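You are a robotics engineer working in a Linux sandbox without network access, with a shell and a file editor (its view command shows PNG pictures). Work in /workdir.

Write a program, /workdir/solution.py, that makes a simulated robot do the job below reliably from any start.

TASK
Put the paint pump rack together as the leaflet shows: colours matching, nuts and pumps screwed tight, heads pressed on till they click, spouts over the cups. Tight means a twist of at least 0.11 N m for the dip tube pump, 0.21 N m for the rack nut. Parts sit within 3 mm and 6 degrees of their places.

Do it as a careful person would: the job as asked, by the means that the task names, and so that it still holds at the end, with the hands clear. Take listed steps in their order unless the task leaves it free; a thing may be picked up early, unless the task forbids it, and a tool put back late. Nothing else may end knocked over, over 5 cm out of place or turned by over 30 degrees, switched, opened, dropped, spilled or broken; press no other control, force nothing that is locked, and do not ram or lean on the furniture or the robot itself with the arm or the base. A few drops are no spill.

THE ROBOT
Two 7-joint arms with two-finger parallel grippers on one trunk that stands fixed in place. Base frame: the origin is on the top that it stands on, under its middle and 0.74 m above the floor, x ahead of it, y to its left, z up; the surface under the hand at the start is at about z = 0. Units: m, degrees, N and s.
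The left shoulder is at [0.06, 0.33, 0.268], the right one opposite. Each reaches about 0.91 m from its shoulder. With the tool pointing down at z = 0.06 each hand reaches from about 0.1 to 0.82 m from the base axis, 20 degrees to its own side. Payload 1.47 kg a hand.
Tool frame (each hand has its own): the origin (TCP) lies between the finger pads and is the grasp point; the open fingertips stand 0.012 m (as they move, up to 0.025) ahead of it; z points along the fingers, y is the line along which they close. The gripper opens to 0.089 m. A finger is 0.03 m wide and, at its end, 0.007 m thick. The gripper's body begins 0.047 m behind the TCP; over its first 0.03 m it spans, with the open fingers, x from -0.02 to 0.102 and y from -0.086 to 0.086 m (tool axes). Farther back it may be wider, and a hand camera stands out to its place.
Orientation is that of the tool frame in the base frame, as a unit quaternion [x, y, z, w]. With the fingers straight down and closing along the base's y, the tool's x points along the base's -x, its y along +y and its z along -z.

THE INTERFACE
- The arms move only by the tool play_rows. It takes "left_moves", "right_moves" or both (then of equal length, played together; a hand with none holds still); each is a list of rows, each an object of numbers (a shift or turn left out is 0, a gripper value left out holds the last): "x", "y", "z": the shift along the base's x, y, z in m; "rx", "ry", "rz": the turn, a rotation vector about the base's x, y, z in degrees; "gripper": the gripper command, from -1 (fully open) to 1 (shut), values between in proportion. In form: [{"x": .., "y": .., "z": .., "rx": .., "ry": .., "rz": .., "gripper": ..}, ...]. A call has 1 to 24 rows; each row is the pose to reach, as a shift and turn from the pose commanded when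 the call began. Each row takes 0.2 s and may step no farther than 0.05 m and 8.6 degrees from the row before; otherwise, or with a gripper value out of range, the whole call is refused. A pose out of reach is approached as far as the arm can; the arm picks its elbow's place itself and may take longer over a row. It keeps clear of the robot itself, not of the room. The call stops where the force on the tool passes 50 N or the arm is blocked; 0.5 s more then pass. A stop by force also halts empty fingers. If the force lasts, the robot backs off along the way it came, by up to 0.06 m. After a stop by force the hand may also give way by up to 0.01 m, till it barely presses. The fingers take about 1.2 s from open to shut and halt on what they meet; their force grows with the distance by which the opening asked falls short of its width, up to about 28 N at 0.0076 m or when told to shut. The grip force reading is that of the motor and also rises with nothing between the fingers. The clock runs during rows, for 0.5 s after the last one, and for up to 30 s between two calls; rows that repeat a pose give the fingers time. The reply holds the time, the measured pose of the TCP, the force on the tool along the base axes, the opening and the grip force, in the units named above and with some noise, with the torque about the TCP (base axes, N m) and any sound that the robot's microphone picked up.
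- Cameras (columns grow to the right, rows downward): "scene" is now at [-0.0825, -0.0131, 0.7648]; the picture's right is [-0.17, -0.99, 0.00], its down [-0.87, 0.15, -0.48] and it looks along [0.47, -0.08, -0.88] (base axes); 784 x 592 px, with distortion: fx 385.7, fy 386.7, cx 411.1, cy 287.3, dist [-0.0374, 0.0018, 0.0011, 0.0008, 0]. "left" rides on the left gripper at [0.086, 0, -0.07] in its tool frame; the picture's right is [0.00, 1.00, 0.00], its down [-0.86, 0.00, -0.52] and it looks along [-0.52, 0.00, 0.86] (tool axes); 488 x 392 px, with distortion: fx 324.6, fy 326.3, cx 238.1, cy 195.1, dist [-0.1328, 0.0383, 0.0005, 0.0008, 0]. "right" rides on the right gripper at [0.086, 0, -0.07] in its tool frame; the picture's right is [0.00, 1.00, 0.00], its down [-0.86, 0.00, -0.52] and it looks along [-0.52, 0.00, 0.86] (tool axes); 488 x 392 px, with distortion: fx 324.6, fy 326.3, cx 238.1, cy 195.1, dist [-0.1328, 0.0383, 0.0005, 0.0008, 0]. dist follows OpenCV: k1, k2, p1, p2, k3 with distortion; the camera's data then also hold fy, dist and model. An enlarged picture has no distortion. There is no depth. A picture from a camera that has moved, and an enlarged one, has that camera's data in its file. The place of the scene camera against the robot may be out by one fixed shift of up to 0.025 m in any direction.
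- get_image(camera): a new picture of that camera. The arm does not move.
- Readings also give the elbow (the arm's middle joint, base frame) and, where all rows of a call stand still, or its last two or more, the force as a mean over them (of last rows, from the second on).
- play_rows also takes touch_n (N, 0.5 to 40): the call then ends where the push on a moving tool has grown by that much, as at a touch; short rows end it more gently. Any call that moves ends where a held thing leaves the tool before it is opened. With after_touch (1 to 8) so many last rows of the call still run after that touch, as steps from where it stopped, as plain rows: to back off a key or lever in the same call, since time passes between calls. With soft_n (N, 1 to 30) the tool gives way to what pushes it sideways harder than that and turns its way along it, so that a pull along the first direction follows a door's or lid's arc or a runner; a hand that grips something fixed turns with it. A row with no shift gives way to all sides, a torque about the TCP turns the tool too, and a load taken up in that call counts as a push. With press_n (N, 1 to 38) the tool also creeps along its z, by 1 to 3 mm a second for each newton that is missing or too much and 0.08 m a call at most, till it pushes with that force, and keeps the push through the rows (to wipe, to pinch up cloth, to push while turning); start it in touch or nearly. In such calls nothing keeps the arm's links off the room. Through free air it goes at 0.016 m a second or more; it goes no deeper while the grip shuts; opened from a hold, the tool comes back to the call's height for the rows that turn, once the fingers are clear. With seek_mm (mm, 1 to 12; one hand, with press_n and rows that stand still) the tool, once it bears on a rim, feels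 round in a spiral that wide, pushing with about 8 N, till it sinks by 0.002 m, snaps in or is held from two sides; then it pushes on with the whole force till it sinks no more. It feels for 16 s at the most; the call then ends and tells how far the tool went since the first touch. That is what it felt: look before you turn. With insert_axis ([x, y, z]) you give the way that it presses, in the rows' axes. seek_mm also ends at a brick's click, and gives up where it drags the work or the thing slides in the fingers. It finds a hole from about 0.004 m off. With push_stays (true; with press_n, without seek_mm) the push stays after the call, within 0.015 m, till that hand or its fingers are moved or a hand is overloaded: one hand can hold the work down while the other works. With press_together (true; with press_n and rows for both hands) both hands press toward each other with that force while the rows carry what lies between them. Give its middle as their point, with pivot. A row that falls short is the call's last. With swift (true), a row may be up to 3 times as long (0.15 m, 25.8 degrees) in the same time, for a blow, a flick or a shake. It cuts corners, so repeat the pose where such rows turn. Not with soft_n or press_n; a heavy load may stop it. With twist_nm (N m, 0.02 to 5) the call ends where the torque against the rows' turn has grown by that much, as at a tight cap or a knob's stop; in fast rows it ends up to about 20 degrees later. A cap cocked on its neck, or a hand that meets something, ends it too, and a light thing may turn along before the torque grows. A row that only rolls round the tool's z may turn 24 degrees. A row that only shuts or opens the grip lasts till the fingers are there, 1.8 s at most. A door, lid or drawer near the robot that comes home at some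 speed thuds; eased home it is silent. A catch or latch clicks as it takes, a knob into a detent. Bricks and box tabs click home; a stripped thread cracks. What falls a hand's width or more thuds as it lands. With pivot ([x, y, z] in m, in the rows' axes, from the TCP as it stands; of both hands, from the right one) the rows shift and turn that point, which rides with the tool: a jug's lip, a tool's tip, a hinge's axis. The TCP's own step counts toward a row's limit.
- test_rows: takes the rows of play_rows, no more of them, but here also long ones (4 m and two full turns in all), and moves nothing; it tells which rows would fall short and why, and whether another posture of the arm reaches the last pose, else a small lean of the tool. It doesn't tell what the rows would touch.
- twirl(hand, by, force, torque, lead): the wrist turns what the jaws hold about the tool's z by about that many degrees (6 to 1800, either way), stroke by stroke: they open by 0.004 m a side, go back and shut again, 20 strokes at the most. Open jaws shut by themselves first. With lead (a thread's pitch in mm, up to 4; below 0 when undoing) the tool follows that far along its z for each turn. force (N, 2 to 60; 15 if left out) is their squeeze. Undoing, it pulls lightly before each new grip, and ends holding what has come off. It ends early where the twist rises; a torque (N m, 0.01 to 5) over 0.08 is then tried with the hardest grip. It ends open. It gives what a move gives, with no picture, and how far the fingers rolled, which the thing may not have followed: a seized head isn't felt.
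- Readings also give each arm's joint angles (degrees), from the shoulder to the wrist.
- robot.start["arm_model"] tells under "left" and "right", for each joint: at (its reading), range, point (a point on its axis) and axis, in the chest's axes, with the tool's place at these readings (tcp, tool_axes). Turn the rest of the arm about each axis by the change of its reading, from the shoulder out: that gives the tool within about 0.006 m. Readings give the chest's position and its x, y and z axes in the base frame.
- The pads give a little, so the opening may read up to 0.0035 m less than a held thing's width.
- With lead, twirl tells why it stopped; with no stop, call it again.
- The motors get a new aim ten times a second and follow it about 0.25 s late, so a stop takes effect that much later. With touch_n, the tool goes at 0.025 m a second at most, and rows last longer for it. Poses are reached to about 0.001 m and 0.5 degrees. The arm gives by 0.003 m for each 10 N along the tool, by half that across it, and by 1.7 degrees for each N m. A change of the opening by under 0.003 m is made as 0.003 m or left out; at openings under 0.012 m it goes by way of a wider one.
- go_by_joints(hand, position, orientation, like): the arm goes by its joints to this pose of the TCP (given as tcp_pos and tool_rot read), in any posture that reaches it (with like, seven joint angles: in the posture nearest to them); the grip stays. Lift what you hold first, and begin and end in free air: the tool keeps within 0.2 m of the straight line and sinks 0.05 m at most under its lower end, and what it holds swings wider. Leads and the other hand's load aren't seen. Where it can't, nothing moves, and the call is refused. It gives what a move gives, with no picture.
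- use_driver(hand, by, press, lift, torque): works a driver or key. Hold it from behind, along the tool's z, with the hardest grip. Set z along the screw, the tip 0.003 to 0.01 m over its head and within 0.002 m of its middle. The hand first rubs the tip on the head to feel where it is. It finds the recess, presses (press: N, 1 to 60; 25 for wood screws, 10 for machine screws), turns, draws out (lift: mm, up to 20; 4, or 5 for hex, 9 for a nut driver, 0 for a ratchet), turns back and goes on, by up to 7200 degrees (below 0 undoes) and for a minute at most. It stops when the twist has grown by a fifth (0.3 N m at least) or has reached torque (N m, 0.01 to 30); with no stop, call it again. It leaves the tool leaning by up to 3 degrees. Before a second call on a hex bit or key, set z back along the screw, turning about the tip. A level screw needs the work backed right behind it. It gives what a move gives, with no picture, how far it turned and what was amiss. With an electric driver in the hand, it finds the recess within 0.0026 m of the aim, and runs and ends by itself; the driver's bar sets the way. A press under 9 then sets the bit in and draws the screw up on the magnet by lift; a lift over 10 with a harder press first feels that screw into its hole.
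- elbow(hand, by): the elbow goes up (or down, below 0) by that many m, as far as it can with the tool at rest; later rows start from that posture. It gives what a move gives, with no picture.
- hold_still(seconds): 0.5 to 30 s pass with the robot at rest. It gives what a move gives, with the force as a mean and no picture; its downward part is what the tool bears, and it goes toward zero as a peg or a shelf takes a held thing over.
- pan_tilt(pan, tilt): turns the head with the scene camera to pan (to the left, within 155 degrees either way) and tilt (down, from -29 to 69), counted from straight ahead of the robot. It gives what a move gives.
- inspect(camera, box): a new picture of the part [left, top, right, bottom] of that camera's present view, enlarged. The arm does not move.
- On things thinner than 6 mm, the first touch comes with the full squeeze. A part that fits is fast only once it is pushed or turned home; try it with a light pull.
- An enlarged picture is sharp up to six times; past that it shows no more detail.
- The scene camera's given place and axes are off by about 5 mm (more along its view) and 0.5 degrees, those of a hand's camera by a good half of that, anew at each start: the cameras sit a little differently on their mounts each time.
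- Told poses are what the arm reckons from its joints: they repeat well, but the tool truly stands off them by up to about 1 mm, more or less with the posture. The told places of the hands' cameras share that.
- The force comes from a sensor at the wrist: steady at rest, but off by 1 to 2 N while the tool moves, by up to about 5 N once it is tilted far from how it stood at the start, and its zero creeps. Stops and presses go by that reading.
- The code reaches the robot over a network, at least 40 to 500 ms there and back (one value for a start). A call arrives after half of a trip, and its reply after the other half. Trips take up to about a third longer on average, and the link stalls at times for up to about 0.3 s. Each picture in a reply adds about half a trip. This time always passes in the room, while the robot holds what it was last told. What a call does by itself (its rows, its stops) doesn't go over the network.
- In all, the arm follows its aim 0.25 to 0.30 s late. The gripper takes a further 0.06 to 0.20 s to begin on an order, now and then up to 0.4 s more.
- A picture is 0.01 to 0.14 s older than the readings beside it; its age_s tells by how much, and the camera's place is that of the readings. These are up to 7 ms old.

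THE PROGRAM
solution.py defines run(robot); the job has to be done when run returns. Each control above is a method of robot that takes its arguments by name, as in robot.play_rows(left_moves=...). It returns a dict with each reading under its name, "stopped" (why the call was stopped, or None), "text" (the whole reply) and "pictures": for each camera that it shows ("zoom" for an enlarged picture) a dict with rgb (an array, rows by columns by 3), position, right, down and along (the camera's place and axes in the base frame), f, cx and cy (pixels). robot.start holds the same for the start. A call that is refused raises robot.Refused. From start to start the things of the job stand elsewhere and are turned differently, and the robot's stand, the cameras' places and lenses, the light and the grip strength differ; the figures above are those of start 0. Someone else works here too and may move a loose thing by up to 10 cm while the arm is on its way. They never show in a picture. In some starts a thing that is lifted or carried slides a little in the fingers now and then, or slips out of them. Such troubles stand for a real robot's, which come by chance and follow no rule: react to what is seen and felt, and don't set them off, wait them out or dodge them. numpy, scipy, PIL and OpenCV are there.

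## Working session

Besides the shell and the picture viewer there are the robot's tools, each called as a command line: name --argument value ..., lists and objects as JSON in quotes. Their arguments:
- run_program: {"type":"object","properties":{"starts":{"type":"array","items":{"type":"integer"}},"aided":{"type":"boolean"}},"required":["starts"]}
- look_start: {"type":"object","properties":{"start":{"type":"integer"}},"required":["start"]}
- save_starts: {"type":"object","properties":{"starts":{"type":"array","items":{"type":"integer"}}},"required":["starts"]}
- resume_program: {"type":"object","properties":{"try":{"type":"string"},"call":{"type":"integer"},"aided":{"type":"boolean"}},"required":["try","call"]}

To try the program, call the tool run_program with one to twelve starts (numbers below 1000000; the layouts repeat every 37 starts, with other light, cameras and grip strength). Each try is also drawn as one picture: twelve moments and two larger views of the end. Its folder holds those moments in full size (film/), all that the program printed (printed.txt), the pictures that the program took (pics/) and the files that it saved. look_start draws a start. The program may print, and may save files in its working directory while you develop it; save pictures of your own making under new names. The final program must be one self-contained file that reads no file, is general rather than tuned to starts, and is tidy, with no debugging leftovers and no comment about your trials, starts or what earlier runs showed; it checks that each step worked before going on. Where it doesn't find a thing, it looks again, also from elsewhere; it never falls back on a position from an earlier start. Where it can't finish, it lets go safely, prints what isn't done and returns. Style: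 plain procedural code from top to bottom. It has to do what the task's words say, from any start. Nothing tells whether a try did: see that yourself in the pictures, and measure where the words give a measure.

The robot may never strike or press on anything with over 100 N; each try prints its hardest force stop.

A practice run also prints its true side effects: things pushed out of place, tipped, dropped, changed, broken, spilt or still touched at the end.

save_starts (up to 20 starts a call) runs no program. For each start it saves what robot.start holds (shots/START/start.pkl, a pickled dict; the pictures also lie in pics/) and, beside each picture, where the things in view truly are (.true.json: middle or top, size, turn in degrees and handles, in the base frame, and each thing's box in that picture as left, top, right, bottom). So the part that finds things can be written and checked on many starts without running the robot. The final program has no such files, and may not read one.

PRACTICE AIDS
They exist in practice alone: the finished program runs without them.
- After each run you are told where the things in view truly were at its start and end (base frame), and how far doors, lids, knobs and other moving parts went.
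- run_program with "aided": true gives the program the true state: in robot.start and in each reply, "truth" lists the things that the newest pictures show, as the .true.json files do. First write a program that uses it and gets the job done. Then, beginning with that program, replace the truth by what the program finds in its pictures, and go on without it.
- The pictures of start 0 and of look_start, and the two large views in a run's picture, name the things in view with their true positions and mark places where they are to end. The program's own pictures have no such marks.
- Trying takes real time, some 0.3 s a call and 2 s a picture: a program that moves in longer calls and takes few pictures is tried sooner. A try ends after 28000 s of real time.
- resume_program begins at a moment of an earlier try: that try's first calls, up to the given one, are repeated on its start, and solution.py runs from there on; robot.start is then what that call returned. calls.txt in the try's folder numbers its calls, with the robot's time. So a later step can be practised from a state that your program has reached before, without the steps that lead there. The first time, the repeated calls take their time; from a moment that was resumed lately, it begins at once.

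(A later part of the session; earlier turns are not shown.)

```bash
cd /workdir; ls src w; wc -l src/*; cat src/10_head.py src/20_shapes.py
```

```text
src:
10_head.py
20_shapes.py
25_looks.py
30_arm.py
40_motion.py
50_camera.py
60_see.py
70_find.py
75_watch.py
80_plan.py
85_handle.py
90_job.py

w:
__pycache__
aid.py
bias.py
brief.sh
build.py
cams0.pkl
cams1.pkl
dev.py
dr.py
drops.py
ed.py
fallen_8.pkl
fallen_9.pkl
geo.py
log.py
m.png
m2.png
meas0.pkl
montage.py
o1.txt
o2.txt
off.py
p1.py
p2.py
p3.py
p4.py
sheet.py
sol.py
stack.py
t.py
t1.py
t2.py
t3.py
t4.py
t5.py
t6.py
t7.py
t8.py
top0.png
top1.png
top2.png
top3.png
  113 src/10_head.py
  126 src/20_shapes.py
  146 src/25_looks.py
  197 src/30_arm.py
  143 src/40_motion.py
  117 src/50_camera.py
  287 src/60_see.py
  176 src/70_find.py
  150 src/75_watch.py
  151 src/80_plan.py
  130 src/85_handle.py
  309 src/90_job.py
 2045 total
"""Puts the paint pump rack together: bottles, neck plate, nuts, pumps, cups, heads.

Poses are 4 x 4 matrices in the base frame, lengths are in metres and angles in degrees.
Every thing is found by laying its outline over pictures, and every move is checked against
a model of the things, the room and the robot before it is made.
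"""
import functools
import itertools

import cv2
import numpy as np
from scipy.spatial.transform import Rotation

X, Y, Z = np.eye(3)
HANDS = ("left", "right")
OTHER = {"left": "right", "right": "left"}
MIRROR = {"left": -1, "right": 1}
COLOURS = ("red", "yellow", "blue")
FULL_OPEN = 0.0888
PARKED = np.array([90.0, -12, 0, 28, 0, 0, 0])
RANDOM = np.random.default_rng(0)

ROBOT = {}   # the link to the robot, its last reading, arm models and camera corrections
THINGS = {}  # name -> kind, colour and pose of every thing that has been found
HELD = {}    # hand -> name of the thing that it holds, and that thing's pose in the tool frame


class Trouble(Exception):
    """A step did not go as planned."""


# ---------------------------------------------------------------- geometry

def dot(a, b):
    return np.einsum("...i,...i", a, b)


def length(v):
    return np.sqrt(dot(v, v))


def unit(v):
    return v / np.maximum(length(v), 1e-12)[..., None]


def shift(x=0.0, y=0.0, z=0.0):
    x, y, z = np.broadcast_arrays(x, y, z)
    pose = np.tile(np.eye(4), x.shape + (1, 1))
    pose[..., :3, 3] = np.stack([x, y, z], -1)
    return pose


def turn(axis, degrees):
    angle = np.radians(np.asarray(degrees, float))[..., None, None]
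    k = np.cross(np.eye(3), axis)
    pose = np.tile(np.eye(4), angle.shape[:-2] + (1, 1))
    pose[..., :3, :3] += np.sin(angle) * k + (1 - np.cos(angle)) * (k @ k)
    return pose


def place_of(pose):
    return pose[..., :3, 3]


def moved(pose, by):
    by = np.asarray(by, float)
    return shift(by[..., 0], by[..., 1], by[..., 2]) @ pose


def rotated(pose, vectors):
    return vectors @ np.swapaxes(pose[..., :3, :3], -1, -2)


def carried(pose, points):
    return rotated(pose, points) + pose[..., None, :3, 3]


def twisted(pose, by, rotation_vector):
    """The pose shifted, and turned about its own origin; both are given in base axes."""
    result = moved(pose, by)
    result[:3, :3] = Rotation.from_rotvec(rotation_vector).as_matrix() @ pose[:3, :3]
    return result


def difference(target, pose):
    """The shift, and the turn as a rotation vector in degrees, that lead to the target."""
    spin = Rotation.from_matrix(target[:3, :3] @ pose[:3, :3].T).as_rotvec(degrees=True)
    return place_of(target) - place_of(pose), spin


def distance(a, b):
    return length(place_of(a) - place_of(b))


def alike(a, b, reach, degrees):
    """Whether the poses are within that distance and angle of each other."""
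    trace = (a[..., :3, :3] * b[..., :3, :3]).sum((-1, -2))
    return (distance(a, b) < reach) & (trace > 1 + 2 * np.cos(np.radians(degrees)))


def angle_between(a, b):
    return np.degrees(np.arccos(np.clip(dot(unit(a), unit(b)), -1, 1)))


def heading(vector):
    return np.degrees(np.arctan2(vector[..., 1], vector[..., 0]))


def combinations(*values):
    """All combinations of the values, as one flat array for each argument."""
    return [grid.ravel() for grid in np.meshgrid(*values, indexing="ij")]


# ---------------------------------------------------------------- shapes
# A solid is a pose, half sizes and the radius by which its edges along z are rounded.

def block(x, y, z, rounding=0.0):
    low, high = np.sort([x, y, z]).T
    return shift(*(low + high) / 2), (high - low) / 2, rounding


def rod(radius, z, x=0.0, y=0.0):
    return block((x - radius, x + radius), (y - radius, y + radius), z, radius)


def placed(pose, solids):
    return [(pose @ at, half, rounding) for at, half, rounding in solids]


def both(half):
    return -half, half


# The rack's origin lies on the table under its middle pocket, with the cup rings toward -x.
POCKET_Y = {"red": 0.085, "yellow": 0.0, "blue": -0.085}
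POST_Y = (0.15, -0.15)
RING_X = -0.058
BASE_TOP, POCKET_TOP, RING_TOP = 0.017, 0.0378, 0.0253
POST_TOP, PLATE_TOP, STUD_TOP = 0.114, 0.122, 0.131
BOTTLE_HEIGHT = 0.122
NECK_TOP = BASE_TOP + BOTTLE_HEIGHT
TUBE_LENGTH, COLLAR_TOP, STEM_TOP = 0.091, 0.0215, 0.0485
STAND_TOP, STAND_HOLES = 0.107, (-0.065, 0, 0.065)
LEAFLET_LEAN = 30.0

# For each kind: its height on the finished rack, the height at which it comes to rest before
# it is screwed or pressed home, the height at which it may first touch, and its play sideways.
FITS = {"bottle": (BASE_TOP, BASE_TOP, POCKET_TOP, 0.0018),
        "plate": (POST_TOP, POST_TOP, NECK_TOP, 0.0012),
        "nut": (PLATE_TOP, STUD_TOP, STUD_TOP, 0.0013),
        "pump": (0.124, 0.1315, NECK_TOP + TUBE_LENGTH, 0.0009),
        "cup": (BASE_TOP, BASE_TOP, RING_TOP, 0.0015),
        "head": (0.160, 0.171, 0.1725, 0.0014)}

# Things stand on their origin. A pump's origin is the middle of its collar's lower rim,
# a head's spout points along x, and the leaflet's origin is the middle of its lower edge.
SOLIDS = {
    "rack": [block((-0.090, 0.042), both(0.17), (0, BASE_TOP))]
    + [block(both(0.031), (y - 0.031, y + 0.031), (0, POCKET_TOP)) for y in POCKET_Y.values()]
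    + [rod(0.021, (0, RING_TOP), RING_X, y) for y in POCKET_Y.values()]
    + [rod(0.008, (0, POST_TOP), 0, y) for y in POST_Y]
    + [rod(0.004, (POST_TOP, STUD_TOP), 0, y) for y in POST_Y],
    "bottle": [block(both(0.026), both(0.026), (0, 0.094), 0.005),
               rod(0.0135, (0.094, BOTTLE_HEIGHT))],
    "plate": [block(both(0.0235), both(0.168), (0, 0.008))],
    "nut": [rod(0.011, (0, 0.006)), rod(0.0155, (0.006, 0.020))],
    "pump": [rod(0.019, (0, COLLAR_TOP)), rod(0.008, (-0.028, 0.028)),
             rod(0.0045, (0.028, STEM_TOP)), rod(0.003, (-TUBE_LENGTH, -0.028))],
    "cup": [rod(0.0175, (0, 0.02)), rod(0.020, (0.02, 0.04))],
    "head": [rod(0.013, (0, 0.02)), rod(0.015, (0.02, 0.027)),
             block((0.012, 0.057), both(0.004), (0.015, 0.023)), rod(0.005, (0.008, 0.02), 0.056)],
    "stand": [block(both(0.041), both(0.11), (0, 0.012)),
              block(both(0.025), both(0.11), (0.098, STAND_TOP)),
              block(both(0.025), both(0.11), (0.045, 0.052)),
              block(both(0.025), (0.1, 0.11), (0, STAND_TOP)),
              block(both(0.025), (-0.11, -0.1), (0, STAND_TOP))],
    "leaflet": placed(turn(Y, LEAFLET_LEAN), [block((-0.004, 0.06), both(0.212), (0, 0.303))]),
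}
MAST = [rod(0.048, (0, 0.09)), block((-0.11, 0.075), both(0.036), (0.085, 0.125))] + placed(
    shift(z=0.11) @ turn(Y, -15.5), [rod(0.024, (0, 0.62))]) + [
    block((-0.2, -0.03), both(0.08), (0.68, 0.85))]
TABLE = [block(both(2.0), both(2.0), (-0.5, 0))]


def balls_in(solid, radius):
    """Balls (x, y, z, radius) that line a solid from within."""
    at, half, rounding = solid
    radius = min(radius, half.min())
    inner = half - radius
    counts = np.ceil(2 * inner / max(1.3 * radius, 0.0075) - 1e-6).astype(int) + 1
    points = np.stack(combinations(*map(np.linspace, -inner, inner, counts)), -1)
    points = points[(np.abs(points) >= inner - 1e-9).any(1)]
    if rounding > radius:
        core = np.clip(points[:, :2], rounding - half[:2], half[:2] - rounding)
        out = points[:, :2] - core
        points[:, :2] = core + unit(out) * np.minimum(length(out), rounding - radius)[:, None]
    return np.c_[carried(at, points), np.full(len(points), radius)]


def ball_row(start, end, radius, count):
    points = np.moveaxis(np.linspace(start, end, count), 0, -2)
    return np.concatenate([points, np.full(points.shape[:-1] + (1,), radius)], -1)


def balls_at(pose, balls):
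    points = carried(pose, balls[:, :3])
    return np.concatenate([points, np.broadcast_to(balls[:, 3:], points.shape[:-1] + (1,))], -1)


@functools.cache
def thing_balls(kind):
    return np.concatenate([balls_in(solid, 0.012) for solid in SOLIDS[kind]])


def fingertip(opening):
    """How far the fingertips stand ahead of the TCP; they swing on links."""
    return np.sqrt(0.055 ** 2 - (opening / 2 - 0.0089) ** 2) - 0.030


def hand_balls(opening):
    """The gripper and its camera, in the tool frame."""
    y, tip = opening / 2, fingertip(opening)
    knuckle = (0, y + 0.044, tip - 0.067)
    finger = np.concatenate([
        balls_in(block(both(0.015), (y, y + 0.007), (tip - 0.037, tip)), 0.0005),
        balls_in(block(both(0.009), (y + 0.007, y + 0.014), (tip - 0.040, tip - 0.009)), 0.003),
        balls_in(block(both(0.016), (y + 0.001, y + 0.018), (tip - 0.050, tip - 0.034)), 0.008),
        ball_row((0, y + 0.014, tip - 0.042), knuckle, 0.008, 5),
        ball_row(knuckle, (0, 0.045, -0.078), 0.008, 4)])
    return np.concatenate([
        finger, finger * (1, -1, 1, 1),
        balls_in(block((-0.024, 0.031), both(0.053), (-0.085, -0.046)), 0.014),
        balls_in(block(both(0.038), both(0.05), (-0.165, -0.075)), 0.028),
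        balls_in(block((-0.058, -0.028), both(0.017), (-0.122, -0.078)), 0.011),
        balls_in(block((0.072, 0.108), both(0.017), (-0.098, -0.061)), 0.012),
        ball_row((0.04, 0, -0.117), (0.072, 0, -0.094), 0.008, 4),
        [(0, 0.042, -0.16, 0.012)]])
```

```bash
cd /workdir; cat src/30_arm.py src/40_motion.py
```

```text
# ---------------------------------------------------------------- kinematics and clearance

def forward(hand, joints):
    """Tool poses, and points on and directions of the joint axes, for rows of joint angles."""
    model = ROBOT["arms"][hand]
    frame = np.tile(ROBOT["chest"], joints.shape[:-1] + (1, 1))
    points, axes = [], []
    for i in range(7):
        point, axis = np.array(model["point"][i]), unit(np.array(model["axis"][i]))
        points.append(frame[..., :3, :3] @ point + place_of(frame))
        axes.append(frame[..., :3, :3] @ axis)
        step = turn(axis, joints[..., i] - model["at"][i])
        step[..., :3, 3] = point - step[..., :3, :3] @ point
        frame = frame @ step
    tool = shift(*model["tcp"])
    tool[:3, :3] = Rotation.from_matrix(np.transpose(model["tool_axes"])).as_matrix()
    return frame @ tool, np.stack(points, -2), np.stack(axes, -2)


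def joint_room(hand, joints):
    low, high = np.transpose(ROBOT["arms"][hand]["range"])
    return np.minimum(joints - low, high - joints)


def inverse(hand, poses, joints, rounds, relax=0.0):
    """Joint angles near the given ones that reach the poses, and whether they do reach them.
    With relax, the spare freedom is used to bring the elbow upright."""
    low, high = np.transpose(ROBOT["arms"][hand]["range"])
    for i in range(rounds + 1):
        tool, points, axes = forward(hand, joints)
        spin = Rotation.from_matrix(poses[:, :3, :3] @ np.swapaxes(tool[:, :3, :3], 1, 2))
        error = np.c_[place_of(poses) - place_of(tool), 0.3 * spin.as_rotvec()]
        if i == rounds:
            return joints, length(error) < 0.001
        lever = np.cross(axes, place_of(tool)[:, None] - points)
        slopes = np.concatenate([lever, 0.3 * axes], 2)
        jacobian = np.swapaxes(slopes, 1, 2)
        wish = -np.radians(joints) * (0, 0, 1, 0, 0.2, 0, 0) * relax * (i < rounds - 6)
        rest = error[..., None] - jacobian @ wish[..., None]
        step = slopes @ np.linalg.solve(jacobian @ slopes + 2e-4 * np.eye(6), rest)
        step = np.degrees(step[..., 0] + wish)
        step /= np.maximum(1, np.abs(step).max(1, keepdims=True) / 30)
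        joints = np.clip(joints + step, low + 4, high - 4)


def foot_of(hand):
    return carried(ROBOT["chest"], np.array(ROBOT["arms"][hand]["point"][:1]))[0] * (1, 1, 0)


def arm_balls(hand, joints):
    """The arm's links as two sets of balls: shoulder and upper arm, and all beyond."""
    tool, points, axes = forward(hand, joints)
    shoulder, elbow, wrist, flange = (points[..., i, :] for i in (1, 3, 4, 6))
    side2, side4, side6 = (MIRROR[hand] * axes[..., i, :] for i in (1, 3, 5))
    up = unit(points[..., 2, :] - shoulder)
    ahead = axes[..., 4, :] * np.sign(dot(axes[..., 4, :], wrist - elbow))[..., None]
    bend = flange - 0.097 * tool[..., :3, 2]
    upper = [ball_row(shoulder - 0.01 * side2, shoulder + 0.08 * side2, 0.05, 3),
             ball_row(shoulder + 0.08 * side2 + 0.05 * up,
                      shoulder + 0.075 * side2 + 0.1 * up, 0.05, 2),
             ball_row(shoulder + 0.1 * up, shoulder + 0.24 * up, 0.046, 4)]
    lower = [ball_row(elbow + 0.025 * side4, elbow - 0.055 * side4, 0.046, 3),
             ball_row(wrist - 0.26 * ahead - 0.055 * side4, wrist - 0.26 * ahead, 0.044, 2),
             ball_row(wrist - 0.21 * ahead, wrist - 0.13 * ahead, 0.044, 3),
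             ball_row(wrist - 0.1 * ahead - 0.04 * side6, wrist - 0.05 * side6, 0.04, 4),
             ball_row(wrist, bend, 0.043, 3), ball_row(bend, flange, 0.041, 4)]
    return np.concatenate(upper, -2), np.concatenate(lower, -2)


def solids_gap(balls, solids, enough=0.05):
    """The least gap between each set of balls and the solids, counted up to enough."""
    flat = balls.reshape(-1, 4).astype(np.float32)
    gaps = np.full(len(flat), enough, np.float32)
    reach = enough + flat[:, 3].max()
    low, high = flat[:, :3].min(0) - reach, flat[:, :3].max(0) + reach
    for at, half, rounding in solids:
        extent = np.abs(at[:3, :3]) @ half
        if (place_of(at) - extent > high).any() or (place_of(at) + extent < low).any():
            continue
        frame = np.linalg.inv(at).astype(np.float32)
        x, y, z = np.abs(frame[:3, :3] @ flat[:, :3].T + frame[:3, 3:]) - np.float32(half)[:, None]
        near = np.flatnonzero(np.maximum(np.maximum(x, y), z) < reach)
        x, y, z = x[near] + rounding, y[near] + rounding, z[near]
        out = np.hypot(np.maximum(x, 0), np.maximum(y, 0)) + np.minimum(np.maximum(x, y), 0)
        out -= rounding
        gap = np.hypot(np.maximum(out, 0), np.maximum(z, 0)) + np.minimum(np.maximum(out, z), 0)
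        gaps[near] = np.minimum(gaps[near], gap - flat[near, 3])
    return gaps.reshape(balls.shape[:-1]).min(-1)


def balls_gap(a, b):
    squares = (dot(a[..., :3], a[..., :3])[..., :, None] + dot(b[..., :3], b[..., :3])[..., None, :]
               - 2 * a[..., :3] @ np.swapaxes(b[..., :3], -1, -2))
    gaps = np.sqrt(np.maximum(squares, 0)) - a[..., :, None, 3] - b[..., None, :, 3]
    return gaps.min((-1, -2))


def thing_solids(without=()):
    held = [name for name, _ in HELD.values()]
    return [solid for name, thing in THINGS.items() if name not in (*without, *held)
            for solid in placed(thing["pose"], SOLIDS[thing["kind"]])]


def robot_solids(margin=0.024):
    """The parts of the robot that never move; it keeps its hands that far from the arms' feet."""
    return MAST + [solid for x, y, _ in map(foot_of, HANDS) for solid in (
        rod(0.064, (0, 0.012), x, y), rod(0.049 + margin, (0, 0.32), x, y),
        block((x - 0.11, x), (y - 0.03, y + 0.03), (0, 0.06)))]


def room_solids():
    """The board behind the work and the wall on its left, as near as they may be.
    Till the table has been looked over, all room in which things may stand counts as filled."""
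    x, y = place_of(THINGS["rack"]["pose"])[:2] if "rack" in THINGS else (0.36, -0.3)
    wall = max(y + 0.69, foot_of("left")[1] + 0.16, ROBOT["leftmost"])
    solids = [block((x + 0.36, 2), both(2.0), (0, 2)), block(both(2.0), (wall, 2), (0, 2))]
    if not ROBOT["surveyed"]:
        solids.append(block(both(2.0), both(2.0), (-1, 0.16)))
    if not ROBOT["surveyed"] or "leaflet" not in THINGS:
        solids += placed(shift(x + 0.07) @ turn(Y, LEAFLET_LEAN),
                         [block((0, 0.2), both(2.0), (0, 0.31))])
    return solids


def arm_solids(hand, joints):
    """An arm and its gripper, as something to keep away from."""
    gripper = np.array([(0, 0, -0.03, 0.09), (0, 0, -0.12, 0.07), (0.08, 0, -0.08, 0.04)])
    balls = np.concatenate([*arm_balls(hand, joints), balls_at(forward(hand, joints)[0], gripper)])
    return [rod(r + 0.005, (z - r, z + r), x, y) for x, y, z, r in balls]


def obstacles(hand, other_joints=PARKED):
    """What an arm has to keep away from while the other one is in that posture."""
    return thing_solids() + robot_solids() + room_solids() + arm_solids(OTHER[hand], other_joints)


def tool_balls(hand):
    """The gripper as it is now and what it holds, in the tool frame."""
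    balls = hand_balls(opening_of(hand))
    if hand in HELD:
        name, hold = HELD[hand]
        balls = np.r_[balls, balls_at(hold, thing_balls(THINGS[name]["kind"]))]
    return balls


def arm_gap(hand, joints, solids):
    """The gap from the arm's links to the solids, and from its upper part to its own hand."""
    upper, lower = arm_balls(hand, joints)
    gripper = balls_at(forward(hand, joints)[0], hand_balls(0.05)[::3])
    return np.minimum.reduce([
        solids_gap(lower, solids + TABLE), solids_gap(upper, room_solids()[:2] + MAST),
        balls_gap(upper, np.concatenate([lower[..., -7:, :], gripper], -2))])


def gap_at(hand, joints, solids):
    """The gap that the arm, its gripper and its load keep in each of these postures."""
    balls = balls_at(forward(hand, joints)[0], tool_balls(hand))
    return np.minimum(arm_gap(hand, joints, solids), solids_gap(balls, solids + TABLE))


def postures(hand, paths, solids, near=None):
    """For each path of tool poses: the best joint angles along it, if need be near given ones,
    and their cost. The cost is infinite where the arm cannot follow the path."""
    count, stages = paths.shape[:2]
    azimuth = MIRROR[hand] * heading(place_of(paths[:, 0]) - foot_of(hand))
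    starts = np.array([(0, 0, 0, 115, roll, bend, spin) for spin in (-120, 0, 120)
                       for roll, bend in ((0, 60), (80, 60), (-80, 60), (0, -30))], float)
    if (paths[:, 0, 2, 2] < -0.9).all():
        starts = starts[::4]
    if near is not None:
        starts = np.r_[starts, [near]]
    joints = np.tile(starts, (count, 1))
    joints[:, 0] = np.repeat(azimuth, len(starts))
    paths = np.repeat(paths, len(starts), 0)
    joints, reached = inverse(hand, paths[:, 0], joints, 28, relax=0.4)
    rows, steps = np.flatnonzero(reached), [joints[reached]]
    costs, found = np.full(len(paths), np.inf), np.zeros((len(paths), stages, 7))
    if len(rows):
        fine = np.ones(len(rows), bool)
        for i in range(1, stages):
            joints, reached = inverse(hand, paths[rows, i], steps[-1], 5)
            fine &= reached & (np.abs(joints - steps[-1]).max(1) < 45)
            steps.append(joints)
        joints = np.stack(steps, 1)
        gap = arm_gap(hand, joints, solids).min(1)
        room = joint_room(hand, joints).min(1)
        room[:, 3] = np.minimum(room[:, 3] + 8, joints[..., 3].min(1) - 20)
        cost = (np.abs(joints[:, 0]) @ (0, 0.003, 0.01, 0, 0.004, 0, 0.001)
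                + np.maximum(1 - room / 25, 0).max(1) * 2 + np.maximum(1 - gap / 0.035, 0) * 3)
        if near is not None:
            cost += np.abs(joints[:, 0] - near)[:, 2:].max(1) / 100
        costs[rows] = np.where(fine & (gap > 0.006), cost, np.inf)
        found[rows] = joints
    best = costs.reshape(count, -1).argmin(1) + np.arange(count) * len(starts)
    return found[best], costs[best]


# ---------------------------------------------------------------- moving

def command(name, **arguments):
    reply = getattr(ROBOT["link"], name)(**arguments)
    if "left_tcp_pos" in reply:
        ROBOT["reading"] = reply
    ROBOT["sounds"] += "".join(reply["text"].partition("heard:")[2].splitlines()[:1])
    return reply


def tool_of(hand):
    pose = shift(*ROBOT["reading"][hand + "_tcp_pos"])
    pose[:3, :3] = Rotation.from_quat(ROBOT["reading"][hand + "_tool_rot"]).as_matrix()
    return pose


def joints_of(hand):
    return np.array(ROBOT["reading"][hand + "_joint angles"])


def opening_of(hand):
    return ROBOT["reading"][hand + "_width"]


def play(hand, rows, **options):
    return command("play_rows", **{hand + "_moves": rows}, **options)


def set_opening(hand, opening):
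    play(hand, [{"gripper": float(np.clip(1 - 2 * opening / FULL_OPEN, -1, 1))}])


def row_of(by, spin):
    return dict(zip(("x", "y", "z", "rx", "ry", "rz"), np.r_[by, spin].tolist()))


def slide(hand, target, step=0.03, **options):
    """Moves the tool along a straight line, and tells whether something stopped it."""
    by, spin = difference(target, tool_of(hand))
    count = int(np.clip(np.ceil(max(length(by) / step, length(spin) / 6)), 1, 24))
    rows = [row_of(by * i / count, spin * i / count) for i in range(1, count + 1)]
    return bool(play(hand, rows, **options)["stopped"])


def settle(hand, target, step=0.03):
    """Moves the tool through free air till it stands exactly at the target."""
    for _ in range(3):
        by, spin = difference(target, tool_of(hand))
        if length(by) < 0.0003 and length(spin) < 0.2:
            return
        slide(hand, target, step)
    if distance(target, tool_of(hand)) > 0.002:
        raise Trouble(f"the {hand} hand falls short of its aim")


def rise(hand, height, step=0.03):
    slide(hand, moved(tool_of(hand), height * Z), step)


def way_cost(hand, start, end, solids):
    """What it costs to go straight from one posture to another; tight ways cost much."""
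    joints = np.linspace(start, end, int(np.abs(end - start).max() / 3) + 4)
    tools, gaps = forward(hand, joints)[0], gap_at(hand, joints, solids)
    if gaps.min() < min(0.012, gaps[0] - 0.002, gaps[-1] - 0.002):
        return np.inf
    tilt = np.ptp(angle_between((tools @ HELD[hand][1])[:, :3, 2], Z)) if hand in HELD else 0
    travelled = distance(tools[1:], tools[:-1]).sum()
    tightness = np.mean(np.maximum(1 - gaps / 0.05, 0) ** 2)
    return 0.25 + np.abs(end - start).max() / 200 + tilt / 30 + travelled * (0.5 + 60 * tightness)


def cheapest_way(hand, stops, solids):
    """The best chain of stops that leads from the first one to the second, or None."""
    costs, ways, done = np.r_[0, np.full(len(stops) - 1, np.inf)], {0: []}, []
    while 1 not in done:
        i = min(set(range(len(stops))) - set(done), key=costs.__getitem__)
        if np.isinf(costs[i]):
            return None
        done.append(i)
        for j in set(range(len(stops))) - set(done):
            if costs[i] + 0.25 * (1 + (j != 1)) < min(costs[j] + 0.25 * (j != 1), costs[1]):
                cost = costs[i] + way_cost(hand, stops[i], stops[j], solids)
                if cost < costs[j]:
                    costs[j], ways[j] = cost, ways[i] + [stops[j]]
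    return ways[1]


def find_way(hand, goal):
    """The postures by way of which the arm gets to the goal posture. Stops above both ends
    are tried first, and then stops that are strewn round the straight way as well."""
    solids = obstacles(hand, joints_of(OTHER[hand]))
    ends = np.array([joints_of(hand), goal])
    twice = np.r_[ends, ends]
    higher = moved(forward(hand, twice)[0], np.outer([0.1, 0.1, 0.2, 0.2], Z))
    higher, reached = inverse(hand, higher, twice, 12)
    aloft = [(azimuth, -25, 0, bend, 0, 60, spin) for bend in (60, 105)
             for azimuth, spin in (ends[0, ::6], ends[1, ::6], (20, ends[:, 6].mean()))]
    strewn = np.repeat(np.linspace(*ends, 4), 100, 0)
    strewn = RANDOM.permutation(strewn + RANDOM.normal(0, 22, strewn.shape))
    strewn = strewn[(joint_room(hand, strewn).min(1) > 8) & (gap_at(hand, strewn, solids) > 0.03)]
    for count in (0, 20, 60):
        way = cheapest_way(hand, np.r_[ends, higher[reached], aloft, strewn[:count]], solids)
        if way:
            return way
    raise Trouble(f"the {hand} arm finds no free way")


def hop(hand, goal, splits=3):
    """Goes by the joints, in parts where the tool would stray far from a straight line."""
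    joints = np.linspace(joints_of(hand), goal, 9)
    tools = forward(hand, joints)[0]
    places = place_of(tools)
    stray = length(places - np.linspace(places[0], places[-1], 9)).max()
    if not splits or (stray < 0.15 and places[:, 2].min() > places[::8, 2].min() - 0.03):
        try:
            reply = command("go_by_joints", hand=hand, position=places[-1].tolist(),
                            orientation=Rotation.from_matrix(tools[-1, :3, :3]).as_quat().tolist(),
                            like=goal.tolist())
        except ROBOT["link"].Refused as refusal:
            if not splits:
                raise Trouble(f"the {hand} arm cannot go there: {refusal}") from None
        else:
            if reply["stopped"]:
                raise Trouble(f"the {hand} arm was stopped: {reply['stopped']}")
            return
    hop(hand, joints[4], splits - 1)
    hop(hand, goal, splits - 1)


def travel(hand, goal):
    for joints in find_way(hand, goal):
        hop(hand, joints)


def park(hand):
    """Stands the arm upright over its foot, out of the way of the other one."""
    if np.abs(joints_of(hand) - PARKED)[[1, 3, 5]].max() > 15:
        travel(hand, PARKED)


def bring(hand, joints):
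    park(OTHER[hand])
    travel(hand, joints)
```

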